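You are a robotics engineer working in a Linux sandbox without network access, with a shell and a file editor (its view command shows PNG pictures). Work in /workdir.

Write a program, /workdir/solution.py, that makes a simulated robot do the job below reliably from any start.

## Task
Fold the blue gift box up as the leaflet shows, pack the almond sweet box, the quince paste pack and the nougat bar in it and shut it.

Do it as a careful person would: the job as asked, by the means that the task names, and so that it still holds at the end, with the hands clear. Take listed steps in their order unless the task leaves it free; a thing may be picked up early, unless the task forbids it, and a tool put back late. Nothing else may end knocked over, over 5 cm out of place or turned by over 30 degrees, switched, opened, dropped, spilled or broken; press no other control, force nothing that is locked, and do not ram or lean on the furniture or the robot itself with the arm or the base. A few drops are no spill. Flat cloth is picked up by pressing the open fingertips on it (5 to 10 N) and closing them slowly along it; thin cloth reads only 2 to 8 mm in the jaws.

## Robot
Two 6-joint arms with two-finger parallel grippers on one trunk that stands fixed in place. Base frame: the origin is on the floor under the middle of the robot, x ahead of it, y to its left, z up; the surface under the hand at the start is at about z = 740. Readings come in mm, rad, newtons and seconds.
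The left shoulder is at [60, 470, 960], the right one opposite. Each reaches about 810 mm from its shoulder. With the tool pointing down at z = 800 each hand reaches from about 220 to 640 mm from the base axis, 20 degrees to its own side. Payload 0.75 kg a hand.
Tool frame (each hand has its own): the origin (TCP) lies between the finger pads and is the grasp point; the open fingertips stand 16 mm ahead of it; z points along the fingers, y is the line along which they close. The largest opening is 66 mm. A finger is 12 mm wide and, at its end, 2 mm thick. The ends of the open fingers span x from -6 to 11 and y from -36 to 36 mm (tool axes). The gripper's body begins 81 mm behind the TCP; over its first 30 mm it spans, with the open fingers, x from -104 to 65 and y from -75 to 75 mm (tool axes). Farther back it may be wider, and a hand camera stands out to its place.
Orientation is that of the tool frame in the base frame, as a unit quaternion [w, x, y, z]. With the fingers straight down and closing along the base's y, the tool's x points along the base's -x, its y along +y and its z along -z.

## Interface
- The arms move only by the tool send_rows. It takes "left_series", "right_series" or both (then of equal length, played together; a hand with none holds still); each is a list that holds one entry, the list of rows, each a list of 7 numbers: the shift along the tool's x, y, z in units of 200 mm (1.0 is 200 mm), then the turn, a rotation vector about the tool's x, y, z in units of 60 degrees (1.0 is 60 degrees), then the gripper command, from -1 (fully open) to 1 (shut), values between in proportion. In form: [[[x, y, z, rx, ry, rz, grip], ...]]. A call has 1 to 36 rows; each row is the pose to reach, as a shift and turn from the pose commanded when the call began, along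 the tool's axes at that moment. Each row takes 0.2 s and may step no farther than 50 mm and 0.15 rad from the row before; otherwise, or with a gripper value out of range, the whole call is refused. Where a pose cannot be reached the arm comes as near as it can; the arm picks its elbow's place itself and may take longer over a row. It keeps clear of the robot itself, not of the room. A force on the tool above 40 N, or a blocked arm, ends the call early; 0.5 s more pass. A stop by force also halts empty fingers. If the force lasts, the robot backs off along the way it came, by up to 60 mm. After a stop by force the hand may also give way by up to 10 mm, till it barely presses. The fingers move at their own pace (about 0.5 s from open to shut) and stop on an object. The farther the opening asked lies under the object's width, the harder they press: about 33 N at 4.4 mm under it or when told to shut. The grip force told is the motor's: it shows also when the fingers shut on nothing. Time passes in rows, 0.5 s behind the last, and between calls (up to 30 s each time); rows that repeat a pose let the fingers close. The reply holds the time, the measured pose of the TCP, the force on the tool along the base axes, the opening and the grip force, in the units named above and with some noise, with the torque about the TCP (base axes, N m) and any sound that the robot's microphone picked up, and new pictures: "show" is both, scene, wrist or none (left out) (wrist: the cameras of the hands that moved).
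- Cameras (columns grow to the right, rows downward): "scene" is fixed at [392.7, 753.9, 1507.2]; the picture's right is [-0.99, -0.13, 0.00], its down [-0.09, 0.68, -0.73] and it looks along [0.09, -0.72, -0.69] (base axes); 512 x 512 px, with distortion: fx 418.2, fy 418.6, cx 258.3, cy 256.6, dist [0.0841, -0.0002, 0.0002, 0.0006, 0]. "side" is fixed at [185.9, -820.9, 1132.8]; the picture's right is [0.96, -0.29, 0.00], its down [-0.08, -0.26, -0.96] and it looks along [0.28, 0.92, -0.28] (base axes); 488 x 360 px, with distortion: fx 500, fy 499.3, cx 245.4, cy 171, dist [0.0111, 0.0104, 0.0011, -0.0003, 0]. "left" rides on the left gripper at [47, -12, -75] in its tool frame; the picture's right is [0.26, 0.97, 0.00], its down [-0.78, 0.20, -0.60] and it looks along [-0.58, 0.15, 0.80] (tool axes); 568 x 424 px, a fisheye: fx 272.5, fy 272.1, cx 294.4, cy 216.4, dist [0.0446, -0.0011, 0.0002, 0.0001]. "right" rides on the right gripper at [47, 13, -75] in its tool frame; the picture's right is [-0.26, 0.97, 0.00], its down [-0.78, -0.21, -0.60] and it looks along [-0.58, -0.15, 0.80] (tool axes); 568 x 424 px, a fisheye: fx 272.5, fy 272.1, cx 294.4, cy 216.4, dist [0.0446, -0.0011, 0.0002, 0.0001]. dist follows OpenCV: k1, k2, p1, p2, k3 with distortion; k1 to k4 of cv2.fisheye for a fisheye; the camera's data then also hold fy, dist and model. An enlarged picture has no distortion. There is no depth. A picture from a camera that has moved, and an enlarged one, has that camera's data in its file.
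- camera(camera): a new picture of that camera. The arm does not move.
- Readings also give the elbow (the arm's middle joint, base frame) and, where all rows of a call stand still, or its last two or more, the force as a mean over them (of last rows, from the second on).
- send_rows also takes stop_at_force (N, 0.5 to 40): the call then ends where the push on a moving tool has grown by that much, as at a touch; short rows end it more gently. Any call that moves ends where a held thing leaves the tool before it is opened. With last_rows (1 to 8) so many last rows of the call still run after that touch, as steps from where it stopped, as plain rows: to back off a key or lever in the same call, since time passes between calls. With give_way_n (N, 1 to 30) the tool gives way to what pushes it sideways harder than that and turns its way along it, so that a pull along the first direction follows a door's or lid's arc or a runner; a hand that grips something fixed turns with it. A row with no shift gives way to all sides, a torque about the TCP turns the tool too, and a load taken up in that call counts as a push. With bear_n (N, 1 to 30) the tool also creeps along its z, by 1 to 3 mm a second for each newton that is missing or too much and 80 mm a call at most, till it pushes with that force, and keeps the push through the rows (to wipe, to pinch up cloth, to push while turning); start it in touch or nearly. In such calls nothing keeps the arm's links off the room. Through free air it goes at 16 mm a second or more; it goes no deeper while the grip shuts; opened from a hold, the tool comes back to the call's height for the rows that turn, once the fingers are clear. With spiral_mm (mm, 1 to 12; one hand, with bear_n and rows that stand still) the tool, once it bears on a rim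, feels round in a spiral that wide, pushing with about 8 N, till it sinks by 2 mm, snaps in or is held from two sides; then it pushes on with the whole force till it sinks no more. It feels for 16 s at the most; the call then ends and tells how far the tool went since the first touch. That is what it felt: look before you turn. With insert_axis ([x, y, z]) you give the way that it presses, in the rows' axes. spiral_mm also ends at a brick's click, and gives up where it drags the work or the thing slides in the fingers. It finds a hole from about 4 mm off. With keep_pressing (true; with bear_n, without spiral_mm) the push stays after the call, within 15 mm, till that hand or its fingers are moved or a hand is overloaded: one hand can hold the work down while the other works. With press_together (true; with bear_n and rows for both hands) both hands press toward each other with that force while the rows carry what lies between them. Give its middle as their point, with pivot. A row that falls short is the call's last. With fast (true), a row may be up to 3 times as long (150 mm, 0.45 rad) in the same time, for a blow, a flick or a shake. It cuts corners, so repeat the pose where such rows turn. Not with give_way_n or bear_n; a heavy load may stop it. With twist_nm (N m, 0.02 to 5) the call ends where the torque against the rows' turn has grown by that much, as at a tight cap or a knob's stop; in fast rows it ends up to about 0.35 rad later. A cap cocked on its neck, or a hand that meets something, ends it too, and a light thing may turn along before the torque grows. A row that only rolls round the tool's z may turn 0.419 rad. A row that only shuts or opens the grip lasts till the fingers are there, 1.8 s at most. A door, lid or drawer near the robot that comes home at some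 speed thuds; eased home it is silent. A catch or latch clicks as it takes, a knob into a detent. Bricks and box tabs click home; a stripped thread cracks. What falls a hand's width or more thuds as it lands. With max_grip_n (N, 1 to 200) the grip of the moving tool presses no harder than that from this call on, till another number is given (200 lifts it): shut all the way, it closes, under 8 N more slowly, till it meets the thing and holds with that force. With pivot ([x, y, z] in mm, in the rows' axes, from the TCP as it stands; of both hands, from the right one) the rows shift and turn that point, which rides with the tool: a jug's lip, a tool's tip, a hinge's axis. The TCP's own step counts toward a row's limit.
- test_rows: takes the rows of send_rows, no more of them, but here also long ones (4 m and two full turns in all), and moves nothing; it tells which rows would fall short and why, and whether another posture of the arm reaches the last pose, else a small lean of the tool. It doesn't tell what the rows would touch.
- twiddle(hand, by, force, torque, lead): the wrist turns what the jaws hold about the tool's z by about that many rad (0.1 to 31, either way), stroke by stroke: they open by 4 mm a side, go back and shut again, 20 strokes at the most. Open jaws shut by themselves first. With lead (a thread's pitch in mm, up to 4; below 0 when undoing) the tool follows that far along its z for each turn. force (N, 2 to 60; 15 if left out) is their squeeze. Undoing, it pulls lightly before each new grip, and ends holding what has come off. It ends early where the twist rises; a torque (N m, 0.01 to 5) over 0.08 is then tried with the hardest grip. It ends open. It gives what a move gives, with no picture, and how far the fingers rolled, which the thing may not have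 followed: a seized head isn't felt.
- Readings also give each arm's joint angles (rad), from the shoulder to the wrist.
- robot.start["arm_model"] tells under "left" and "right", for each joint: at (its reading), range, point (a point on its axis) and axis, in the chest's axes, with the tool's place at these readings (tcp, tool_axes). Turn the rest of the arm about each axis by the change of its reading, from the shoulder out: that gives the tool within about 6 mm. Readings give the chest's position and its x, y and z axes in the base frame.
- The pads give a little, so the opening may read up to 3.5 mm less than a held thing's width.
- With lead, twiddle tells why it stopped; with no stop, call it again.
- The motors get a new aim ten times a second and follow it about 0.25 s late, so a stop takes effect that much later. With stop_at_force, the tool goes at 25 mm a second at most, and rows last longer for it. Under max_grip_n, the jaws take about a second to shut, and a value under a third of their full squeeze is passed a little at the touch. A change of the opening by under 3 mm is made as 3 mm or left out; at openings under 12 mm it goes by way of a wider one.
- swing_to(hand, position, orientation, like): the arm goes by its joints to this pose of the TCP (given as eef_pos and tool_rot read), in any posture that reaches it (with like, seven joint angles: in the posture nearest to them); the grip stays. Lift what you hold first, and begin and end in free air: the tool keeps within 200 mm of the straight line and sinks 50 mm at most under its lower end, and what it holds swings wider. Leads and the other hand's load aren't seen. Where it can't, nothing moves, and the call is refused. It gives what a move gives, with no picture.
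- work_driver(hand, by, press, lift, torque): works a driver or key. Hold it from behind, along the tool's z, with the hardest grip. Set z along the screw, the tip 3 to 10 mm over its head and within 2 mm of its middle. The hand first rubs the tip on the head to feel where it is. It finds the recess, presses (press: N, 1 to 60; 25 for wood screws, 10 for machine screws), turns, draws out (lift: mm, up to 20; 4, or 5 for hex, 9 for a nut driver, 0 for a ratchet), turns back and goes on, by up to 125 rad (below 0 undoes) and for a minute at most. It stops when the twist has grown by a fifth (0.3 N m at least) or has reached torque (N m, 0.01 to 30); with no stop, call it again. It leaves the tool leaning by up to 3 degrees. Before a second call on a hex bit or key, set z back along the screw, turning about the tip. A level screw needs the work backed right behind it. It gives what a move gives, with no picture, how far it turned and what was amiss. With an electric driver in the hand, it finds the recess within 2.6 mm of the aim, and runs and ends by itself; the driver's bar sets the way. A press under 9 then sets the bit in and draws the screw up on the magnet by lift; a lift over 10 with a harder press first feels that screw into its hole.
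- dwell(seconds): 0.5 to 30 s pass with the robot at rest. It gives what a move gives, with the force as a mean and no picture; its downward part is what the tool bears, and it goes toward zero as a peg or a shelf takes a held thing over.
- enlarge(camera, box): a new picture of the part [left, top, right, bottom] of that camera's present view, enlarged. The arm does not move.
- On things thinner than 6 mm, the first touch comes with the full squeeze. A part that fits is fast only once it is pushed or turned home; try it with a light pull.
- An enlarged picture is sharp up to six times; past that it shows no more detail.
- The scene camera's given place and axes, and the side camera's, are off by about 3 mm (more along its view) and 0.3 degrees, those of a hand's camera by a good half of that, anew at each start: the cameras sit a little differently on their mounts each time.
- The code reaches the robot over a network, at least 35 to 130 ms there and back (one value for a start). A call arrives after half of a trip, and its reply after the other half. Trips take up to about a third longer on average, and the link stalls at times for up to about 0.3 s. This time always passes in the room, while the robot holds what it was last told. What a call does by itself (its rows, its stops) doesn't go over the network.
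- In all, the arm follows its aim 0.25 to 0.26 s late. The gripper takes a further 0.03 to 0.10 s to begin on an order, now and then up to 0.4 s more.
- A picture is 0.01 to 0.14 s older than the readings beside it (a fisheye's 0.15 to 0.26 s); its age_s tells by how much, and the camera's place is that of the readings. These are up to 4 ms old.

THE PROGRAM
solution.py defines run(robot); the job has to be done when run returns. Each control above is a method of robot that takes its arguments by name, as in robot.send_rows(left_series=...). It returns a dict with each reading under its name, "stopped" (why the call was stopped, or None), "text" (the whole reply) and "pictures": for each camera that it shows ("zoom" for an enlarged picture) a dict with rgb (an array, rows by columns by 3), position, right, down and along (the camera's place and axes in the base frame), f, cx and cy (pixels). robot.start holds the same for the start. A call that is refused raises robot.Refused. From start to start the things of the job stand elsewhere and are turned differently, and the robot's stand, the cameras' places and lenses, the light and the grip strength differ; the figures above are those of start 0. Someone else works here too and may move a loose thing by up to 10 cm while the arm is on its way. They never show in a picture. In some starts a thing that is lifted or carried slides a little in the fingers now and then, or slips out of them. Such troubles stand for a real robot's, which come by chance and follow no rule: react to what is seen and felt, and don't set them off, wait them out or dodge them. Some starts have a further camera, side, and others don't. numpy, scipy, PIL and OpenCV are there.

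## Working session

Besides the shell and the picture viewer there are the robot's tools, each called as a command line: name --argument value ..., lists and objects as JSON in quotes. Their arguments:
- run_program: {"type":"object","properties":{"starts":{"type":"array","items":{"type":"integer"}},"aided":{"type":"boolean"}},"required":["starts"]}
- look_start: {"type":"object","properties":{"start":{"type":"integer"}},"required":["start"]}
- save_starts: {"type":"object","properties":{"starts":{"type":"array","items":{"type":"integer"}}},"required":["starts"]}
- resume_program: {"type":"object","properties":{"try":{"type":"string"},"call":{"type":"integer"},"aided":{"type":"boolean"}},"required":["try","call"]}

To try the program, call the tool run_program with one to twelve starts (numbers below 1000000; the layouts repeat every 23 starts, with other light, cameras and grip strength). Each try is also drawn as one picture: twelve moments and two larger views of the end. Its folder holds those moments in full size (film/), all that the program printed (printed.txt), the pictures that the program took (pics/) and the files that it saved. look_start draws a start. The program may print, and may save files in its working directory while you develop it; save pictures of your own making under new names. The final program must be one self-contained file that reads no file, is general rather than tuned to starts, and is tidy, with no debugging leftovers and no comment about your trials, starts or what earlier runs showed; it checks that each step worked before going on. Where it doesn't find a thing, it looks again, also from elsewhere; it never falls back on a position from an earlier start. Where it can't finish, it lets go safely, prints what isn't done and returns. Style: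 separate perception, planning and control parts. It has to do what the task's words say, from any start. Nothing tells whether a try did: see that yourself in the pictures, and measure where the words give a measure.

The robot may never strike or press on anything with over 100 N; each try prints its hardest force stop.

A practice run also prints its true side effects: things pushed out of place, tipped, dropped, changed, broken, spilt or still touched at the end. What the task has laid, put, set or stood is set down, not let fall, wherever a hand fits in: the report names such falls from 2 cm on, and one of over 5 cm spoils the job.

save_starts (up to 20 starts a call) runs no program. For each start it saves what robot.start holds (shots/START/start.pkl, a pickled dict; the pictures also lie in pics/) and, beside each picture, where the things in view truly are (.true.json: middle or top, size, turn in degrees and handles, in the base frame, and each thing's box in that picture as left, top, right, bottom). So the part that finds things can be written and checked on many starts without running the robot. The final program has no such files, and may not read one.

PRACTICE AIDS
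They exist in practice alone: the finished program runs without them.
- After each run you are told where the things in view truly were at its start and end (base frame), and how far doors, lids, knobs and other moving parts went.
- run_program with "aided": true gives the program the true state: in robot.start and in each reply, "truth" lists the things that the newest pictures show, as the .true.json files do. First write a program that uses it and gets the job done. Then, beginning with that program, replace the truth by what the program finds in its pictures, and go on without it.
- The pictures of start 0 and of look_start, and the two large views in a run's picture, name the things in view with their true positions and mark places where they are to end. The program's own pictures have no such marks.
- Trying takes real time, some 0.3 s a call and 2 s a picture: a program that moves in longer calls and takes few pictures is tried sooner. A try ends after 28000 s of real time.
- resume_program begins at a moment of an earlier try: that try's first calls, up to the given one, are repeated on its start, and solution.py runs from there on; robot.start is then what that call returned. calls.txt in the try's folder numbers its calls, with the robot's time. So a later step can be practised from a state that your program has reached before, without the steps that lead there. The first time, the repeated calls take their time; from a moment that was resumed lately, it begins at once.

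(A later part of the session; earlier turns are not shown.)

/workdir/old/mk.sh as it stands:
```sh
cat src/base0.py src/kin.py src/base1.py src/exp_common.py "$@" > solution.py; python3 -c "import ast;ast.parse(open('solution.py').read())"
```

```bash
cd /workdir; cat src/arm.py src/plan.py
```

```text
# ---------------------------------------------------------------- control
JOINTS = [0, 1, 3, 4, 5, 6]
FULL_GAP = 66.0
TIP = 16.0
TIP_MIDDLE = 2.6
# How far friction keeps each joint from its aim (rad) when it moves up or down.
LAG_UP = np.array([-4.2, -6.7, -9.6, -2.5, 0.0, -5.5]) * 1e-3
LAG_DOWN = np.array([5.3, 17.0, 7.6, 3.5, 4.0, 6.0]) * 1e-3
STIFFNESS = np.array([80, 180, 180, 60, 80, 30]) * 1e3  # of the joints, N mm / rad


class Trouble(Exception):
    """A step that cannot be completed."""


class Chain:
    """The kinematics of one arm."""

    def __init__(self, model, chest):
        self.at = np.array(model["at"])[JOINTS]
        self.range = np.array(model["range"])[JOINTS]
        self.points = np.array(model["point"])[JOINTS] + chest
        self.axes = np.array([unit(model["axis"][j]) for j in JOINTS])
        u, _, v = np.linalg.svd(np.array(model["tool_axes"]).T)
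        self.home = frame(u @ v, np.array(model["tcp"]) + chest)

    def links(self, q):
        """The tool's pose, and each joint's point and axis."""
        rot, pos, points, axes = np.eye(3), np.zeros(3), [], []
        for p, a, d in zip(self.points, self.axes, q - self.at):
            points.append(rot @ p + pos)
            axes.append(rot @ a)
            rot = rot @ rot_of(a * d)
            pos = points[-1] - rot @ p
        return frame(rot, pos) @ self.home, np.array(points), np.array(axes)

    def pose(self, q):
        return self.links(q)[0]

    def solve(self, pose, q):
        """The joint angles near q that give the pose, or come nearest to it."""
        q = np.array(q, float)
        for _ in range(40):
            now, points, axes = self.links(q)
            error = np.r_[pose[:3, 3] - now[:3, 3], 200 * vec_of(pose[:3, :3] @ now[:3, :3].T)]
            if np.abs(error).max() < 0.01:
                break
            jac = np.vstack([np.cross(axes, now[:3, 3] - points).T, 200 * axes.T])
            step = np.linalg.solve(jac.T @ jac + 4 * np.eye(6), jac.T @ error)
            q += step * min(1, 0.4 / np.abs(step).max())
            q[2] = max(q[2], 0.15)
        return q

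    def posture(self, pose):
        """The joint angles for a pose, with the elbow up and the wrist not flipped."""
        q = self.solve(pose, self.at)
        if q[4] < 0:
            q = self.solve(pose, q * [1, 1, 1, 1, -1, 1] + [0, 0, 0, np.pi, 0, np.pi])
        return np.radians(wrap(np.degrees(q)))

    def reaches(self, pose, q):
        return (np.linalg.norm(self.pose(q)[:3, 3] - pose[:3, 3]) < 1
                and (q > self.range[:, 0] + 0.04).all() and (q < self.range[:, 1] - 0.04).all())


def spaced(start, goals, step, angle=0.11, least=1):
    """Poses from start through the goals, at most step (mm) and angle (rad) apart."""
    out = []
    for goal in goals:
        length = np.linalg.norm(goal[:3, 3] - start[:3, 3])
        rotation = np.linalg.norm(vec_of(start[:3, :3].T @ goal[:3, :3]))
        n = max(1, least, int(np.ceil(max(length / step, rotation / angle))))
        out += [blend(start, goal, (i + 1) / n) for i in range(n)]
        start = goal
    return out


class Arm:
    """Moves one hand in true coordinates, allowing for joint offsets and friction."""

    def __init__(self, robot, readings, name):
        self.robot, self.readings, self.name, self.side = robot, readings, name, SIDE[name]
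        self.chain = Chain(robot.start["arm_model"][name], np.array(robot.start["chest position"]))
        self.offset = np.zeros(6)
        self.mount = np.eye(4)
        self.camera = inv(self.read) @ Picture(robot.start["pictures"][name]).pose
        self.asked_gap = FULL_GAP
        self.forget_aim()

    def forget_aim(self):
        self.sent, self.goal, self.push, self.lag = self.read, self.pose, np.zeros(3), np.zeros(6)

    def recalibrate(self, offset, mount):
        self.goal = self.chain.pose(self.chain.solve(self.goal, self.q + self.offset) - self.offset + offset)
        self.offset, self.mount = offset, mount

    @property
    def read(self):
        w, x, y, z = self.readings[self.name + "_tool_rot"]
        return frame(Rotation.from_quat([x, y, z, w]).as_matrix(), self.readings[self.name + "_eef_pos"])

    @property
    def q(self):
        return self.chain.solve(self.read, np.array(self.readings[self.name + "_joint angles"])[JOINTS])

    @property
    def pose(self):
        return self.chain.pose(self.q + self.offset)

    @property
    def gap(self):
        return self.readings[self.name + "_finger_gap"]

    @property
    def force(self):
        return np.array(self.readings[self.name + "_wrist_force"])

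    def send(self, poses, gaps, **options):
        back = inv(self.sent)
        rows = []
        for pose, gap in zip(poses, gaps):
            d = back @ pose
            rows.append([*(d[:3, 3] / 200).tolist(), *(vec_of(d[:3, :3]) / (np.pi / 3)).tolist(),
                         float(1 - 2 * gap / FULL_GAP)])
        self.readings.update(self.robot.send_rows(**{self.name + "_series": [rows]}, **options))
        stopped = self.readings["stopped"]
        self.sent = self.read if stopped else poses[-1]
        if stopped:
            push, self.push = self.push, np.zeros(3)
            self.other.press_again()
            self.push = push
        return stopped

    def lead(self, poses, pushes):
        """What to command so that the hand comes to the given poses and pushes so hard there."""
        q, lag, out = self.q, self.lag, []
        for pose, push in zip(poses, pushes):
            new = self.chain.solve(pose, q + self.offset) - self.offset
            _, points, axes = self.chain.links(new)
            down = LAG_DOWN.copy()
            down[1] += 7.5e-5 * (np.linalg.norm((points[4] - points[1])[:2]) - 430)
            bend = np.cross(axes, apply(pose, TIP * EZ) - points) @ push / STIFFNESS
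            lag = lag + np.clip(np.abs(new - q) / 0.004, 0, 1) * (np.where(new > q, LAG_UP, down) - lag)
            q = new
            out.append(self.chain.pose(q + bend - lag))
        return out, lag

    def move(self, goals, step=35, gap=None, push=None, free=True, stay=0, carrying=False, **options):
        """Goes along straight lines through the goals. Returns why it was stopped, or None.

        gap is the opening of the jaws and push the force of the fingertips, each one in all or
        one for each goal; free says that the hand ends in free air, so that its readings tell
        what was last commanded.
        """
        goals = [goals] if isinstance(goals, np.ndarray) else list(goals)
        widths = np.broadcast_to(self.asked_gap if gap is None else gap, len(goals))
        forces = np.broadcast_to(0.0 if push is None else push, (len(goals), 3))
        poses, gaps, pushes = [], [], []
        for goal, width, force in zip(goals, widths, forces):
            start, before = (poses[-1], pushes[-1]) if poses else (self.goal, self.push)
            part = spaced(start, [goal], step, least=int(np.linalg.norm(force - before) / 3))
            poses += part
            gaps += [width] * len(part)
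            pushes += list(np.linspace(before, force, len(part) + 1)[1:])
        for series in (poses, gaps, pushes):
            series += series[-1:] * stay
        slips = 0
        while poses:
            count = min(len(poses), 30)
            while True:
                led, lag = self.lead(poses[:count], pushes)
                parts = [spaced(a, [b], 48, 0.145) for a, b in zip([self.sent] + led, led)]
                if sum(map(len, parts)) <= 36:
                    break
                count -= 3
            self.asked_gap = gaps[count - 1]
            stopped = self.send(sum(parts, []), [g for g, part in zip(gaps, parts) for _ in part], **options)
            if stopped:
                # Card that yields between the jaws is reported as a thing that has left them.
                slips += 1
                if carrying or slips > 8 or "left the tool" not in stopped:
                    self.forget_aim()
                    return stopped
                row = int(re.search(r"row (\d+)", stopped).group(1))
                count = int(np.searchsorted(np.cumsum([len(part) for part in parts]), row))
            else:
                self.goal, self.push, self.lag = poses[count - 1], pushes[count - 1], lag
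                if free and push is None:
                    self.sent = blend(self.sent, self.chain.pose(self.q - lag), 0.7)
            poses, gaps, pushes = poses[count:], gaps[count:], pushes[count:]
        return None

    def press_again(self):
        """A stop takes back the commands of both hands: this one takes up its push again."""
        self.sent = self.read
        if self.push.any():
            push, self.push = self.push, np.zeros(3)
            self.move(self.goal, push=push)

    def shift(self, by, **options):
        return self.move(frame(pos=by) @ self.goal, **options)

    def settle(self, within=1.5):
        for _ in range(2):
            if np.linalg.norm(self.pose[:3, 3] - self.goal[:3, 3]) > within:
                self.move(self.goal, stay=1)

    def route(self, goal):
        """Poses on the way to a goal in free air: the fingers on a straight line, the joints evenly."""
        first, last = self.q + self.offset, self.chain.posture(goal)
        if not self.chain.reaches(goal, last):
            raise Trouble(f"the {self.name} arm does not reach where it has to go")
        start, way = self.goal, []
        n = 2 + int(max(np.abs(last - first).max() / 0.1, np.linalg.norm(goal[:3, 3] - start[:3, 3]) / 33))
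        for s in np.linspace(0, 1, n):
            pose = self.chain.pose((1 - s) * first + s * last)
            pose[:3, 3] = (1 - s) * start[:3, 3] + s * goal[:3, 3]
            way.append(pose)
        return way

    def jaws(self, gap, rows=3, **options):
        self.asked_gap = gap
        return self.send([self.sent] * rows, [gap] * rows, **options)

    def look(self):
        """A picture from the hand's camera, with the camera's true pose."""
        self.readings.update(self.robot.dwell(seconds=0.5))
        picture = Picture(self.robot.camera(camera=self.name)["pictures"][self.name])
        picture.hand, picture.q, picture.given = self.name, self.q, picture.pose
        picture.tool, picture.gap = self.pose, self.gap
        picture.pose = self.camera_pose(picture.q, picture.given, self.offset, self.mount)
        return picture

    def camera_pose(self, q, given, offset, mount):
        return self.chain.pose(q + offset) @ inv(self.chain.pose(q)) @ given @ mount


# ---------------------------------------------------------------- planning
# Hand poses are worked out in the box frame for the left hand, and mirrored for the right.
MIRROR = np.diag([1.0, -1.0, 1.0, 1.0])


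def for_hand(hand, pose):
    return pose if hand == "left" else MIRROR @ pose @ MIRROR


def tool_at(tip, z, y, across=0.0):
    """The pose with the fingers' ends at tip, or the point that far along the tool's y from them."""
    axes = aim(z, y)
    return frame(axes, np.asarray(tip, float) - axes @ [0, across, TIP])


def touching(spot, z, y):
    """The pose of shut fingers whose lowest corner is at spot."""
    axes = aim(z, y)
    corner = [TIP_MIDDLE - 6 * np.clip(5 * axes[2, 0], -1, 1), -1.5 * np.clip(5 * axes[2, 1], -1, 1), TIP]
    return frame(axes, np.asarray(spot, float) - axes @ corner)


def leaning(out, back=0.0):
    """The way the fingers point when the hand leans outwards, and towards the lid."""
    return unit([-np.tan(np.radians(back)), -np.tan(np.radians(out)), -1])


def rolled(out, back, roll):
    """Tool axes for a leaning hand; roll 0 closes across the box, its camera on the near side."""
    return aim(leaning(out, back), [-sd(roll), cd(roll), 0])


def viewing(axes, target, distance):
    """The pose with these tool axes from which the camera sees target clear of the fingers."""
    return frame(axes, np.asarray(target, float) - axes @ (distance * unit([-0.36, 0.1, 0.93]) + [47, -12, -75]))


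def parked(hand):
    return for_hand(hand, frame(rolled(0, 0, 0), [300, 400, 1040]))


# (lean outwards, lean away from the robot, roll, distance) of the views that calibrate a hand.
SURVEY = {"left": [(0, 0, 0, 300), (35, 0, 0, 210), (30, 20, -50, 220), (0, -25, -90, 210),
                   (0, -20, 20, 220), (40, 0, 90, 230), (10, -10, 110, 200)],
          "right": [(30, 0, 0, 260), (45, 0, 10, 210), (40, 10, -50, 230), (15, -20, -90, 210),
                    (30, -25, 20, 220), (45, 0, 90, 230), (30, -15, 95, 210)]}


def crease(name, angles, along):
    """A frame on a panel's crease: x the way the unfolded panel lies, z its parent's inner side."""
    parent, point, axis, _ = PANELS[name]
    return fold(angles)[parent] @ frame(np.column_stack([np.cross(EZ, axis), -axis, EZ]), point + along * np.abs(axis))


def lifting(radius, angle, lean, gap=FULL_GAP, flip=1, sideways=0.0):
    """In a crease frame: the outer finger's end under the panel, which stands at that angle."""
    tip = radius * np.array([cd(angle), 0, sd(angle)]) + CARD / 2 * np.array([sd(angle), 0, -cd(angle)])
    z = -np.array([sd(lean), np.tan(np.radians(sideways)), cd(lean)])
    pose = tool_at(tip, z, flip * np.array([cd(lean), 0, -sd(lean)]), flip * gap / 2)
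    return pose @ frame(pos=[6 * np.clip(5 * pose[2, 0], -1, 1) - TIP_MIDDLE, 0, 0])


def raised(pose, by):
    return frame(pos=by * EZ) @ pose


def drawn_back(pose, by):
    return pose @ frame(pos=-by * EZ)


def pressing(spot, lean, towards, roll):
    """Shut fingers on spot, the hand leaning towards one azimuth and its camera at another."""
    z = -np.array([sd(lean) * cd(towards), sd(lean) * sd(towards), cd(lean)])
    return touching(spot, z, np.cross(z, [cd(roll), sd(roll), 0]))


def gripping(name, angles, spot, along, flip=1):
    """The jaws on both faces of a panel: their ends at spot of the blank, pointing along it."""
    pose = tool_at([*spot, CARD / 2], [*along, 0], flip * EZ) @ frame(pos=[-TIP_MIDDLE, 0, 0])
    return fold(angles)[name] @ pose


def sweep(*keys, step=7):
    """Values from the first tuple through the others, none changing by more than step."""
    keys = np.array(keys, float).reshape(len(keys), -1)
    parts = [np.linspace(a, b, int(np.abs(b - a).max() / step) + 2)[1:] for a, b in zip(keys, keys[1:])]
    return np.squeeze(np.vstack(parts), axis=1) if keys.shape[1] == 1 else np.vstack(parts)


# Balls (x, y, z, radius in the tool frame) that cover a hand with its jaws at any opening.
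HAND_BALLS = np.array([(2, y, 6, 14) for y in (-30, -10, 10, 30)] + [(0, y, -40, 34) for y in (-34, 0, 34)]
                      + [(0, y, -84, 28) for y in (-58, -20, 20, 58)] + [(46, 0, -84, 28), (-98, 0, -112, 40)]
                      + [(0, 0, z, 40) for z in (-130, -170, -210)], float)


def box_points(box, angles):
    """Points along the edges of all panels."""
    folded = fold(angles)
    return np.vstack([apply(box @ folded[name], [[*p, 0] for p, _ in edge_points(outline, 16)])
                      for name, (_, _, _, outline) in PANELS.items()])


def headroom(pose, obstacles, margin=18):
    """The least height of the TCP, over that place and with those axes, at which the hand is clear."""
    balls, radii = apply(pose, HAND_BALLS[:, :3]), HAND_BALLS[:, 3:] + margin
    spare = radii ** 2 - ((balls[:, None, :2] - obstacles[:, :2]) ** 2).sum(2)
    tops = np.where(spare > 0, obstacles[:, 2] + np.sqrt(np.abs(spare)), TABLE_Z + radii)
    return pose[2, 3] + (tops - balls[:, 2:]).max()


def arched(way, obstacles):
    """The way, raised where it has to be, so that it rises once and comes down once."""
    need = np.array([max(pose[2, 3], headroom(pose, obstacles)) for pose in way])
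    need = np.maximum(need, np.maximum(np.r_[need[1:], 0], np.r_[0, need[:-1]]) - 15)
    heights = np.minimum(np.maximum.accumulate(need), np.maximum.accumulate(need[::-1])[::-1])
    return [raised(pose, height - pose[2, 3]) for pose, height in zip(way, heights)]


def at_side(side, pose):
    """In the box frame: a pose that is given in a side wall's crease frame."""
    return for_hand(side, crease("left outer", {}, -5) @ pose)


def astride(side, x, z, lean, gap):
    """Open jaws across a side wall, the outer finger's end at (x, z) of its crease frame.

    On the left side the wrist's range asks for the hand turned half round. It then has to lean
    away from the lid as it comes upright.
    """
    pose = tool_at([x, 0, z], [-sd(lean), 0, -cd(lean)], [-cd(lean), 0, sd(lean)], -gap / 2)
    if side == "left":
        tilt = np.interp(lean, [15, 50], [22, 0])
        pose = frame(pos=-0.55 * tilt * EY) @ pose @ turn(EZ, 180) @ turn(EY, -tilt, TIP * EZ)
    return at_side(side, pose @ frame(pos=[-TIP_MIDDLE, 0, 0]))


# For each ear, keys of: its angle, the place of the touch (out from the crease, height on the wall),
# the hand's lean (outwards, towards the front), its roll and its opening. A high touch would tip
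# the wall inwards until the ear jams on the card below. The back ears differ in the way the hand
# rolls to clear the lid, for the sake of the wrist's range.
BACK_EAR = [(-60, 64, 5, 51, -4, 0, 66), (-40, 46, 5, 51, -4, 0, 66), (0, 46, 5, 48, -8, 0, 66), (30, 44, 9, 41, -2, 0, 46)]
FRONT_EAR = [(-60, 64, 5, 45, 10, 0, 40), (-40, 46, 5, 45, 10, 0, 40), (0, 46, 5, 45, 10, 0, 40),
             (30, 44, 8, 42, 5, 0, 34), (60, 41, 16, 42, 2, 0, 28), (85, 40, 19, 42, 0, 0, 22),
             (105, 40, 18, 45, -5, 0, 0), (150, 40, 18, 48, -12, 0, 0)]
EAR_PUSH = {"right front": FRONT_EAR, "left front": FRONT_EAR,
            "right back": BACK_EAR + [(60, 40, 17, 42, 5, 0, 30), (85, 39, 21, 42, 15, 0, 20),
                                      (105, 38, 20, 38, 26, 20, 0), (150, 39, 18, 30, 25, 90, 0)],
            "left back": BACK_EAR + [(60, 40, 17, 42, 5, -5, 30), (85, 39, 21, 43, 15, -25, 16),
                                     (105, 38, 20, 44, 21, -45, 0), (150, 39, 18, 44, 24, -55, 0)]}


def behind_ear(side, wall, wall_angle, angle):
    """The pose and opening with one fingertip low on the outer face of an ear at that angle."""
    name, end, keys = f"left {wall} ear", 1 if wall == "back" else -1, np.array(EAR_PUSH[f"{side} {wall}"])
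    radius, height, out, forward, roll, gap = (np.interp(angle, keys[:, 0], column) for column in keys.T[1:])
    ear, z = fold({wall: wall_angle, name: angle})[name], leaning(out, -forward)
    axes = aim(z, np.cross(z, EY)) @ rot_of(np.radians(roll) * EZ)
    towards = ear[:3, 2] @ axes - np.interp(angle, [20, 70], [1, 0]) * axes[2]
    corner = [TIP_MIDDLE + np.clip(18 * towards[0], -6, 6), end * np.sign(axes[0, 1]) * gap / 2, TIP]
    return for_hand(side, frame(axes, apply(ear, [end * (56.5 + height), 85 + radius, 0]) - axes @ corner)), gap


def butting(side, x, z, lean, roll=None):
    """Shut fingers with the middle of their flat ends at (x, z) of a side wall's crease frame,
    the ends lying across the crease."""
    roll = np.interp(lean, [20, 60], [-20, 0]) if roll is None else roll
    pose = tool_at([x, 0, z], [-sd(lean), 0, -cd(lean)], -EY) @ turn(EZ, roll)
    return at_side(side, pose @ frame(pos=[-TIP_MIDDLE, 0, 0]))


def front_grip(v, lean, height=43):
    """The jaws on the front wall from above, the hand leaning to the right by so much."""
    return tool_at([-56.5, v, height], [0, sd(lean), -cd(lean)], EX) @ frame(pos=[-TIP_MIDDLE, 0, 0])


def tuck_grip(hand, lid, tuck, slant=55, flip=1):
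    """The jaws on that hand's corner of the tuck flap."""
    spot = np.array([262.4, 49]) - 16 * np.array([cd(slant), sd(slant)])
    return for_hand(hand, gripping("tuck", {"back": 89, "lid": lid, "tuck": tuck}, spot, (-cd(slant), -sd(slant)), flip))


def wing_grip(hand, lid, angle, rise=38):
    folded = {"back": 89, "lid": lid, "left wing": angle}
    return for_hand(hand, gripping("left wing", folded, (178, 100), (-sd(rise), -cd(rise)), -1))


def behind_wing(hand, lid, angle, radius, behind, gap, rise=26):
    """The front fingertip on the outer face of that hand's wing; the hand stands out to the side,
    so many degrees behind the lid's plane and risen along it."""
    folded = fold({"back": 89, "lid": lid, "left wing": angle})
    z = -folded["lid"][:3, :3] @ [sd(rise), cd(rise) * cd(behind), -cd(rise) * sd(behind)]
    y = -folded["lid"][:3, :3] @ [0, sd(behind), cd(behind)]
    pose = tool_at(apply(folded["left wing"], [186, 77.5 + radius, 0]), z, y, -gap / 2)
    return for_hand(hand, pose @ frame(pos=[-TIP_MIDDLE, 0, 0]))


def on_rim(hand):
    """Where that hand presses the folded box down without being in the lid's way."""
    return for_hand(hand, pressing([-5, 85, 66.5], 46, 92, -90))


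def over_lid(spot, finger, lean, gap):
    """Open jaws over the lid's front edge, leaning to the front: the rear (1) or the front (-1)
    fingertip at spot."""
    pose = tool_at(spot, [sd(lean), 0, -cd(lean)], EX, finger * gap / 2)
    return pose @ turn(EY, np.interp(lean, [-5, 10], [-14, 0]), TIP * EZ) @ frame(pos=[-TIP_MIDDLE, 0, 0])


def on_tuck(lid, tuck, lean, gap):
    return over_lid(apply(fold({"back": 89, "lid": lid, "tuck": tuck})["tuck"], [258, 0, 0]), -1, lean, gap)


def on_lid(lid, lean, gap):
    return over_lid(apply(fold({"back": 89, "lid": lid})["lid"], [200, 0, 0]), 1, lean, gap)
```

```bash
cd /workdir; cat src/job.py src/dev.py; cat x/e31.py; cat mk.sh dry.sh
```

```text
# ---------------------------------------------------------------- the job
HOLD_FORCE = 20.0
SETTING_TIME = 10.0  # for which a crease is held overbent, so that it keeps more of the bend


class Job:
    def __init__(self, robot):
        self.robot, self.readings = robot, dict(robot.start)
        self.arms = {hand: Arm(robot, self.readings, hand) for hand in HANDS}
        self.left, self.right = self.arms["left"], self.arms["right"]
        self.left.other, self.right.other = self.right, self.left
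        self.box = on_table(350, 150, 0)
        self.angles = {}
        self.others = np.array([(x, y, TABLE_Z + 35) for x in range(280, 640, 30) for y in range(-400, 30, 30)])

    # ---- moves
    def fly(self, arm, goal, then=(), **options):
        """Takes a free hand to a pose, over the box."""
        way = arched(arm.route(goal), np.vstack([box_points(self.box, self.angles), self.others]))
        arm.move([*way, goal, *then], **options)

    def park(self, arm):
        self.fly(arm, parked(arm.name), gap=FULL_GAP)

    def hold(self, arm, pose):
        """Presses the card to the table with shut fingers, so that it cannot slide."""
        pose = self.box @ pose
        self.fly(arm, drawn_back(pose, 110), then=[raised(pose, 6)], gap=0)
        arm.move([pose, pose], push=[-2 * EZ, -HOLD_FORCE * EZ], step=3)

    def let_go(self, arm, by=90):
        arm.move([arm.goal, raised(arm.goal, 12), drawn_back(raised(arm.goal, 12), by)])

    def drag(self, arm, spot, roll, places, force=15):
        """Slides the flat blank through the given places with the open fingertips."""
        hold = tool_at([*spot, CARD], -EZ, [-sd(roll), cd(roll), 0]) @ frame(pos=[-TIP_MIDDLE, 0, 0])
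        self.fly(arm, raised(self.box @ hold, 8), gap=60)
        arm.move([self.box @ hold] * 2, push=[-2 * EZ, -force * EZ], step=3)
        way = [place @ hold for place in spaced(self.box, places, 20, 0.12)]
        steps = np.diff([pose[:3, 3] for pose in [arm.goal] + way], axis=0)
        arm.move(way, push=[force * (0.55 * unit(step) - EZ) for step in steps], step=20)
        self.box = places[-1]
        self.let_go(arm)

    def pry(self, arm, name, along, length, flip=1, upto=53):
        """Lifts a flat panel's edge: one fingertip stands on the crease, the other presses on the
        cut edge, and the hand tilts."""
        at = self.box @ crease(name, {}, along)
        wide = min(FULL_GAP, length + 5)
        foot = np.array([length + 4.5 - wide, 0, CARD / 2])

        def pose(angle, gap):
            stand = tool_at(foot, -EZ, flip * EX, -flip * gap / 2) @ frame(pos=[-TIP_MIDDLE, 0, 0])
            return at @ turn(-EY, angle, foot) @ stand

        self.fly(arm, raised(pose(-2.3, wide), 8), gap=wide)
        arm.settle()
        arm.move([pose(-2.3, wide)] * 2, push=[-3 * EZ, -16 * EZ], step=3)
        e = inv(at) @ arm.pose
        note("   tips", apply(e, [0, -flip * wide / 2, TIP]), apply(e, [0, flip * wide / 2, TIP]))
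        arm.move(pose(-2.3, wide - 4.5), gap=0, push=-16 * EZ, stay=6, max_grip_n=9)
        gap = arm.gap
        arm.move([pose(a, gap) for a in sweep(-2.3, 15, step=4)], push=-18 * EZ)
        arm.move([pose(a, gap) for a in sweep(15, upto, step=6)], push=-20 * EZ)
        arm.move([pose(a, gap) for a in sweep(upto, 22, step=6)], push=-14 * EZ)
        arm.move([pose(22, FULL_GAP)] * 2, gap=FULL_GAP, push=[-8 * EZ, -3 * EZ], max_grip_n=200)
        self.let_go(arm)
        self.angles[name] = 16

    def push_panel(self, arm, at, keys, force, **how):
        """Pushes a panel round its crease, through keys of (radius, angle, lean, gap)."""
        way = sweep(*keys)
        arm.move([at @ lifting(*key, **how) for key in way], step=9, gap=way[:, 3],
                 push=[at[:3, :3] @ turn(-EY, a)[:3, :3] @ [0, 0, force] for a in way[:, 1]])

    def carry(self, arm, to):
        """Slides the box to another place by its front wall."""
        hold = gripping("front", self.angles, (-97, 35), (1, 0))
        self.fly(arm, raised(self.box @ hold, 50), then=[self.box @ hold], gap=40)
        arm.jaws(0)
        arm.move([place @ hold for place in spaced(self.box, [to], 25, 0.1)], stay=1)
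        self.box = to
        self.release(arm)

    def release(self, arm, by=70):
        arm.jaws(30)
        arm.move(drawn_back(arm.goal, by))

    def wait(self, seconds):
        self.readings.update(self.robot.dwell(seconds=seconds))

    # ---- steps
    def survey(self):
        """Finds the blank, and calibrates both hands on it."""
        views = []
        self.park(self.right)
        for arm in (self.left, self.right):
            for out, back, roll, distance in SURVEY[arm.name]:
                y = np.clip(self.box[1, 3] + 20, 140, 220) if arm is self.left else -np.clip(self.box[1, 3] - 80, 20, 110)
                spot = [380, y, TABLE_Z]
                self.fly(arm, for_hand(arm.name, viewing(rolled(out, back, roll), spot, distance)))
                picture = arm.look()
                seen, weight, share = fit_blank(picture, spot_blank(picture)[0])
                if share > 0.6:
                    views.append((picture, seen, weight, 0))
                    if len(views) == 1:
                        found = picture.pose @ seen
                        self.box = on_table(*found[:2, 3], yaw_of(found))
            self.park(arm)
        self.box, worst = calibrate(self.arms, views)
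        note("views", len(views), np.array(worst), self.box[:2, 3], yaw_of(self.box))

    def lid_grip(self, back, slope, depth=90):
        return self.box @ gripping("lid", {"back": back, "lid": slope - back}, (120 + depth, 0), (-1, 0), -1)

    def take_lid(self):
        arm, gap = self.left, 56

        def under(back, slope, tuck, depth):
            angles = {"back": back, "lid": slope - back, "tuck": tuck}
            return self.box @ gripping("tuck", angles, (286.4 - depth, 0), (-1, 0), -1) @ frame(pos=[0, 1.5 - gap / 2, 0])

        at = self.box @ crease("tuck", {}, 0)
        self.fly(arm, raised(at @ lifting(66, 4, 50, gap), 10), then=[at @ lifting(66, 4, 50, gap)], gap=gap)
        arm.settle()
        arm.move(at @ lifting(42, 5, 50, gap), step=5)
        arm.move(under(12, 25, 15, 22), step=8)
        arm.move([under(12, 25, 15, 76), under(12, 25, 0, 76)], step=8)
        arm.move([self.lid_grip(12, 25) @ frame(pos=[0, 1.5 - g / 2, 0]) for g in (42, 28, 14, 3)],
                 gap=[42, 28, 14, 0], stay=3)

    def swing_lid(self, *keys):
        """Leads the gripped lid through keys of (back wall's angle, lid's slope, pull along the lid,
        push across the wall, push downwards)."""
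        way, out = sweep(*keys), self.box[:3, 0]
        self.left.move([self.lid_grip(b, s) for b, s in way[:, :2]], step=10,
                       push=[pull * (cd(s) * out + sd(s) * EZ) + push * (cd(b) * EZ - sd(b) * out) - down * EZ
                             for b, s, pull, push, down in way])

    def raise_back(self):
        arm = self.left
        self.hold(self.right, pressing([10, 25, CARD], 28, 145, 0))
        self.take_lid()
        self.swing_lid((12, 25, 0, 0, 0), (35, 35, 3, 1.5, 0), (55, 35, 3, 2, 0), (60, 22, 2, 2, 0), (88, 42, 0, 2.5, 5),
                       (102, 56, 0, 1.5, 8))
        self.angles.update(back=102, lid=-46)
        self.let_go(self.right)
        self.park(self.right)
        self.swing_lid((102, 56, 0, 1.5, 8), (112, 68, 0, 0.5, 8), (135, 90, 0, 0, 6))
        self.swing_lid((135, 90, 0, 0, 6), (150, 103, 0, 0, 18))
        self.wait(1.5 * SETTING_TIME)
        self.swing_lid((150, 103, 0, 0, 4), (125, 97, 0, 0, 1), (88, 62, 0, 0, 1))
        arm.jaws(30)
        arm.move(self.lid_grip(88, 62, 185), step=20)
        self.angles.update({"back": 88, "lid": -28, "left back ear": -40, "right back ear": -40})

    def raise_front(self):
        arm, at = self.right, self.box @ crease("front", {}, 30)
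        self.hold(self.left, pressing([38, 0, CARD], 25, 0, 90))
        self.fly(arm, raised(at @ lifting(70, 4, 38, flip=-1), 10), then=[at @ lifting(70, 4, 38, flip=-1)], gap=FULL_GAP)
        arm.settle()
        self.push_panel(arm, at, [(70, 4, 38, 66), (51, 5, 38, 66)], 0, flip=-1)
        self.push_panel(arm, at, [(51, 5, 38, 66), (48, 45, 42, 66), (48, 100, 42, 40), (48, 136, 45, 26)], 2, flip=-1)
        self.push_panel(arm, at, [(48, 136, 45, 26), (48, 152, 45, 26)], 9, flip=-1)
        self.wait(1.5 * SETTING_TIME)
        self.push_panel(arm, at, [(48, 148, 45, 26), (50, 75, 42, 40), (90, 70, 42, 40)], 0, flip=-1)
        self.angles.update({"front": 90, "left front ear": -40, "right front ear": -40})
        self.park(arm)
        self.let_go(self.left)

    def fold_ear(self, side, wall, to=148):
        arm = self.left

        def pose(angle):
            return self.box @ behind_ear(side, wall, min(self.angles[wall], 88), angle)[0]

        def through(*angles, step=9):
            way = sweep(*angles, step=step + 1)
            arm.move([pose(a) for a in way], gap=[behind_ear(side, wall, 90, a)[1] for a in way], step=step)

        start = self.angles.get(f"{side} {wall} ear", 0) - 19
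        self.fly(arm, drawn_back(pose(start), 100), then=[pose(start)], gap=behind_ear(side, wall, 90, start)[1])
        through(start, 10)
        through(10, 45)
        through(45, 90)
        through(90, to)
        self.wait(SETTING_TIME)
        arm.move([pose(a) for a in sweep(to, 105, step=15)] + [frame(pos=SIDE[side] * 20 * self.box[:3, 1]) @ pose(105)], step=15)
        self.let_go(arm, 60)
        self.angles[f"{side} {wall} ear"] = 86

    def lift_flap(self, side):
        arm = self.left

        def pose(outer, rim, inner, depth, lean, gap):
            folded = fold({"left outer": outer, "left rim": rim, "left inner": inner})["left inner"]
            x, _, z = apply(inv(crease("left outer", {}, 0)) @ folded, [0, 220 - depth, 0])
            return self.box @ astride(side, x, z, lean, gap)

        start = [self.box @ astride(side, x, z, 45, 66) for x, z in ((142, 15), (138, 4), (113, 4))]
        self.fly(arm, start[0], then=start[1:2], gap=FULL_GAP)
        arm.settle()
        arm.move(start[2], step=6)
        for way in sweep((0, 0, 15, 20, 45, 66), (30, 8, 28, 20, 45, 66)), sweep((30, 8, 28, 20, 45, 66), (60, 15, 35, 22, 40, 66), (90, 22, 42, 24, 30, 50)):
            arm.move([pose(*key) for key in way], gap=way[:, 5], step=12)
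        way = sweep((90, 22, 42, 24, 30, 50), (35, 5, 25, 22, 45, 66), (25, 0, 10, -15, 45, 66), step=12)
        arm.move([pose(*key) for key in way], gap=way[:, 5], step=20)
        self.angles.update({f"{side} outer": 38, f"{side} rim": 5, f"{side} inner": 25})

    def crease_rim(self, side):
        """Pushes the flap upright by the corner between rim and inner wall, and presses the rim down.

        Without this, the inner wall's crease takes nearly the whole turn and the tabs stay too high.
        """
        arm = self.left

        def pose(*key):
            return self.box @ butting(side, *key)

        self.fly(arm, pose(100, 42, 60), then=[pose(75, 38, 60)], gap=0)
        arm.move([pose(*key) for key in sweep((75, 38, 60), (48, 46, 60), (30, 60, 58), (10, 68.5, 56))], step=10)
        arm.settle()
        keys = [(1.2, 70.8, 50), (-0.5, 70.8, 42), (-2.3, 70.2, 32), (-4, 68.2, 18), (-4.5, 65, 0)]
        arm.move([pose(*key) for key in keys], push=[f * pose(*key)[:3, 2] for key, f in zip(keys, (4, 10, 15, 17, 17))],
                 step=3)
        self.wait(SETTING_TIME / 2)
        arm.move([arm.goal, pose(0, 75, 0), pose(25, 85, 10), pose(70, 90, 30)], step=15)
        self.angles.update({f"{side} outer": 52, f"{side} rim": 46, f"{side} inner": 23})

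    def roll_flap(self, side):
        """One finger stands the outer wall up, the other turns the inner wall down into the box."""
        arm = self.left
        self.fly(arm, self.box @ astride(side, 100, 25, 65, 66), gap=FULL_GAP)
        for way in (sweep((100, 25, 65, 66), (58, 37, 65, 66), (16, 43, 65, 66), (4, 50, 40, 58), (2.5, 55, 15, 54),
                          (2.5, 52, 0, 51), (2.5, 35, 0, 50), (2.5, 22, 0, 42), (2.5, 15, 0, 34), step=6),
                    sweep((2.5, 15, 0, 34), (3.5, 16, -3, 24), (4.5, 17.5, -5, 14), step=4)):
            arm.move([self.box @ astride(side, *key) for key in way], gap=way[:, 3], step=10)
        arm.move(self.box @ astride(side, 2.5, 17.5, -2, 10), gap=0, stay=5)
        arm.move([self.box @ astride(side, 10, z, 0, 26) for z in (17, 17, 17, 78)], gap=26)
        self.angles.update({f"{side} outer": 90, f"{side} rim": 80, f"{side} inner": 100})

    def press_rim(self, side):
        """Presses the tabs home."""
        arm = self.left
        over, on = (self.box @ butting(side, -3.5, z, -8, 180) for z in (78, 65))
        self.fly(arm, over, gap=0)
        arm.settle(1)
        arm.move([raised(on, 2), on], push=[-3 * EZ, -20 * EZ], step=2, stay=2)
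        arm.move([on, raised(over, 6)])
        self.angles.update({f"{side} rim": 90, f"{side} inner": 90})

    def take(self, arm, hold, gap=30):
        """Grips the box."""
        self.fly(arm, drawn_back(self.box @ hold, 45), then=[self.box @ hold], gap=gap)
        arm.settle()
        arm.jaws(0, rows=4)
        return hold

    def take_wall(self, arm, side, flip=1):
        """Grips a finished side wall from above."""
        hold = for_hand(side, tool_at([-5, 85, 30], -EZ, -flip * EY) @ frame(pos=[-TIP_MIDDLE, 0, 0]))
        self.fly(arm, raised(self.box @ hold, 50), then=[self.box @ hold], gap=30)
        arm.settle()
        arm.jaws(0, rows=4)
        return hold

    def slide(self, arm, hold, places):
        """Leads the gripped box over the table."""
        arm.move([place @ hold for place in spaced(self.box, places, 25, 0.1)], stay=1, carrying=True)
        self.box = places[-1]

    def start_wing(self, arm):
        """Bends a wing part of the way in the jaws: a mere push would only swing the lid."""
        lid = self.angles["lid"]
        self.take(arm, wing_grip(arm.name, lid, 0), gap=60)
        for keys in ((lid, 0), (lid + 5, 68)), ((lid + 5, 68), (lid + 3, 30)):
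            arm.move([self.box @ wing_grip(arm.name, *key) for key in sweep(*keys)])
        self.release(arm, 55)
        self.angles.update({"lid": lid + 2, f"{arm.name} wing": 28})

    def fold_wing(self, arm, to=160, seconds=8):
        """One finger turns the wing forwards while the other goes behind the lid; they pinch it."""
        lid, wing, pinch = self.angles["lid"], self.angles[f"{arm.name} wing"], 4.5 + 42 * sd(to)

        def through(*keys, step=7):
            way = sweep(*keys, step=step)
            arm.move([self.box @ behind_wing(arm.name, *key) for key in way], gap=way[:, 4], step=12)

        start = (lid - 6, wing - 32, 38, 0, 50)
        self.fly(arm, drawn_back(self.box @ behind_wing(arm.name, *start), 40), then=[self.box @ behind_wing(arm.name, *start)], gap=50)
        through(start, (lid + 12, 60, 38, 0, 66))
        through((lid + 12, 60, 38, 0, 66), (lid + 10, 90, 38, 0, 66))
        through((lid + 10, 90, 38, 0, 66), (lid + 6, 125, 40, 0, 52))
        through((lid + 6, 125, 40, 0, 52), (lid + 4, 145, 42, 0, 34), (lid + 4, to, 42, 0, pinch))
        self.wait(seconds)
        say(self, arm, 'held')
        through((lid + 4, to, 42, 0, pinch), (lid + 6, 125, 46, 0, 60), (lid + 6, 90, 46, 0, 66), (lid + 6, 60, 52, 0, 66), step=14)
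        arm.move(drawn_back(arm.goal, 50))
        self.angles[f"{arm.name} wing"] = 92

    def fold_tuck(self, arm):
        now = (self.angles["lid"], self.angles["tuck"])
        self.take(arm, tuck_grip(arm.name, *now), gap=FULL_GAP)
        arm.move([self.box @ tuck_grip(arm.name, *key) for key in sweep(now, (-22, 104))])
        arm.move([self.box @ tuck_grip(arm.name, *key) for key in sweep((-22, 104), (30, 52), (-2, 52), step=10)])
        self.release(arm, 60)
        self.angles.update(lid=-2, tuck=52)

    def shut_lid(self):
        arm = self.left
        lid, tuck = self.angles["lid"], self.angles["tuck"]
        start = self.box @ on_tuck(lid - 10, tuck - 4, -5, 44)
        self.fly(arm, raised(start, 50), then=[start], gap=44)
        keys = [(lid - 10, tuck - 4, -5, 44), (10, tuck + 2, -5, 44), (25, 62, -8, 44), (42, 80, 0, 44), (50, 105, 15, 44),
                (58, 112, 25, 42), (66, 108, 30, 42), (72, 104, 32, 42)]
        for part in zip(keys, keys[1:]):
            way = sweep(*part, step=5)
            arm.move([self.box @ on_tuck(*key) for key in way], gap=way[:, 3], step=10)
        for part in (((73, 30, 44), (76, 20, 60)), ((76, 20, 60), (92, 12, 60))):
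            way = sweep(*part, step=4)
            arm.move([self.box @ on_lid(*key) for key in way], gap=way[:, 2], step=10)
        self.wait(SETTING_TIME)
        arm.move(raised(arm.goal, 50))
        self.angles.update(lid=90, tuck=90)


# ================================================================ DEV
import pickle, base64, time, traceback
np.set_printoptions(precision=1, suppress=True, linewidth=200)
def note(*a): print(*[round(float(x),1) if isinstance(x,(float,np.floating)) else x for x in a])
class Proxy:
    def __init__(s, r, n=0): s.r=r; s.n=n; s.start=r.start; s.Refused=r.Refused; s.last=r.start; s.trace=False; s.job=None
    def __getattr__(s, k):
        f=getattr(s.r,k)
        def g(**kw):
            s.n+=1; out=f(**kw)
            if 'truth' in out: s.last=out
            for l in out['text'].split('\n'):
                if any(w in l.lower() for w in('sound','click','heard','thud','short','buckl')): print('   !',s.n,l[:150])
            if out.get('stopped'): print('   stop',s.n,out['stopped'][11:75])
            return out
        return g
def short(n): return ''.join(w[0] for w in n.split()).upper() if ' ' in n else n
TN={'front wall':'front','back wall':'back','wall top':'rim','outer wall':'outer','inner wall':'inner','lid wing':'wing','tuck flap':'tuck'}
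def truth_angles(j):
    o={}
    for t in j.robot.last.get('truth',[]):
        if 'now' in t:
            n=t['name'].replace('blue gift box ','')
            for a,b in TN.items(): n=n.replace(a,b)
            o[n]=t['now']
    return o
def truth_box(j):
    T={t['name']:t for t in j.robot.last.get('truth',[])}; t=T.get('blue gift box')
    if t is None: return None,0
    ax=[(np.degrees(np.arctan2(T[k]['axis'][1],T[k]['axis'][0]))+d) for k,d in(('blue gift box front wall',-90),('blue gift box back wall',90),('blue gift box left outer wall',0)) if k in T]
    y=t['yaw']+90; y=y+np.mean([wrap(a-y) for a in ax]) if ax else y
    return on_table(t['centre'][0],t['centre'][1],y),t['tilt']
def sync(j):
    B,_=truth_box(j); j.box=j.G@B; j.angles.update({k:v for k,v in truth_angles(j).items() if k in PANELS})
SEEN={}
def say(j,arm,tag='',across=0):
    B,tilt=truth_box(j); A=truth_angles(j); d=inv(j.box)@getattr(j,'G',np.eye(4))@B if B is not None else np.eye(4)
    print(f'#{j.robot.n}',tag,arm.name[0],apply(inv(j.box)@arm.pose,[0,across*arm.side*arm.gap/2,TIP]),'F',(j.box[:3,:3].T@arm.force).round(0).astype(int),'g%.0f'%arm.gap,
          'dB',np.r_[d[:2,3],yaw_of(d)].round(0).astype(int),'t%.0f'%tilt if tilt else '',' '.join(f'{short(k)}={v:.0f}' for k,v in sorted(A.items()) if abs(v-SEEN.get(k,0))>1.5))
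    SEEN.update({k:v for k,v in A.items() if abs(v-SEEN.get(k,0))>1.5})
def save(j,name):
    st={k:v for k,v in j.__dict__.items() if k not in('robot','readings','arms','left','right')}
    arms={h:{k:v for k,v in a.__dict__.items() if k not in('robot','readings','chain','other')} for h,a in j.arms.items()}
    start={k:j.robot.start[k] for k in('arm_model','chest position')}; start['pictures']={h:{**j.robot.start['pictures'][h],'rgb':np.zeros((424,568,0))} for h in HANDS}
    pickle.dump((j.robot.n,st,arms,start,{k:v for k,v in j.readings.items() if k not in('pictures','truth','text')}),open(f'state_{name}.pkl','wb'))
    print(f'== saved {name} at call {j.robot.n} t={j.readings["time_s"]}')
def shot(j,cam='side',c=(0,0,50),r=170):
    d=j.cams.get(cam) or j.cams['scene']; cam=cam if cam in j.cams else 'scene'; p=Picture(d); x,y=p.project(apply(j.box,c)); k=p.focal[0]*r/np.linalg.norm(apply(j.box,c)-p.pose[:3,3]); w,h=p.size
    j.robot.enlarge(camera=cam,box=[int(max(0,x-k)),int(max(0,y-k*h/w)),int(min(w,x+k)),int(min(h,y+k*h/w))])
_move=Arm.move; TRACE=set()
def move(self,goals,*a,**k):
    r=_move(self,goals,*a,**k)
    import inspect
    f=inspect.stack(0)[1]
    if f.function in TRACE: say(JOB,self,f'{f.function}:{f.lineno-f.frame.f_code.co_firstlineno}')
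    return r
Arm.move=move
def trace(*n): TRACE.clear(); TRACE.update(n)
def dataset(j,name,views=((0,0,0),(35,0,0),(5,10,-75)),d=360,fixed=True):
    P=[]
    for v in views:
        j.fly(j.left,viewing(rolled(*v),apply(j.box,[15,0,30]),d),gap=66); P.append(j.left.look())
    if fixed: P.append(Picture(j.robot.camera(camera='scene')['pictures']['scene']))
    sync(j); pickle.dump(dict(pics=[p.__dict__ for p in P],box=j.box,angles=dict(j.angles),known=truth_angles(j)),open(f'data_{name}.pkl','wb')); say(j,j.left,'DATA '+name)
def begin(robot):
    if STATE is None:
        j=Job(Proxy(robot)); j.cams={k:{**v,'rgb':np.zeros(v['rgb'].shape[:2]+(0,))} for k,v in robot.start['pictures'].items() if k in('scene','side')}; return j
    n,st,arms,start,rd=pickle.loads(base64.b64decode(STATE)); p=Proxy(robot,n); p.start={**rd,**robot.start,**start}
    j=Job(p); j.__dict__.update(st)
    for h in arms: j.arms[h].__dict__.update(arms[h])
    return j
def run(robot):
    global JOB
    j=JOB=begin(robot)
    try: experiment(j)
    except Exception: print(traceback.format_exc()[-900:])
def experiment(j):
    L,R=j.left,j.right
    j.hold(L,on_rim('left')); trace('through','start_wing')
    j.start_wing(R); print(np.degrees(R.q)); j.fold_wing(R,166,10); say(j,R,'wing'); trace()
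    j.let_go(L); sync(j); j.hold(R,on_rim('right'))
    trace('fold_tuck'); j.fold_tuck(L); say(j,L,'tuck'); sync(j); save(j,'tuck'); trace('start_wing')
    j.start_wing(L); j.fold_wing(L,171,4); say(j,L,'wing'); sync(j); save(j,'wings')
    trace('shut_lid'); j.shut_lid(); trace(); j.let_go(R); j.wait(10); say(j,L,'end'); j.park(R); j.park(L)
#!/bin/sh
# mk.sh experiment.py [state.pkl]
cd /workdir; cat src/geo.py src/see.py src/arm.py src/plan.py src/job.py src/dev.py > solution.py
if [ -n "$2" ]; then echo "STATE='$(base64 -w0 $2)'" >> solution.py; python3 -c "import pickle,sys;print('resume call',pickle.load(open('$2','rb'))[0])"; else echo "STATE=None" >> solution.py; fi
cat $1 >> solution.py; python3 -m py_compile solution.py
python3 tools/dry.py "$@" 2>&1 | tr ';' '\n' | grep -v '^ *[a-z_]*:[0-9]*$' | grep -v '^ *$' | cut -c1-200
```

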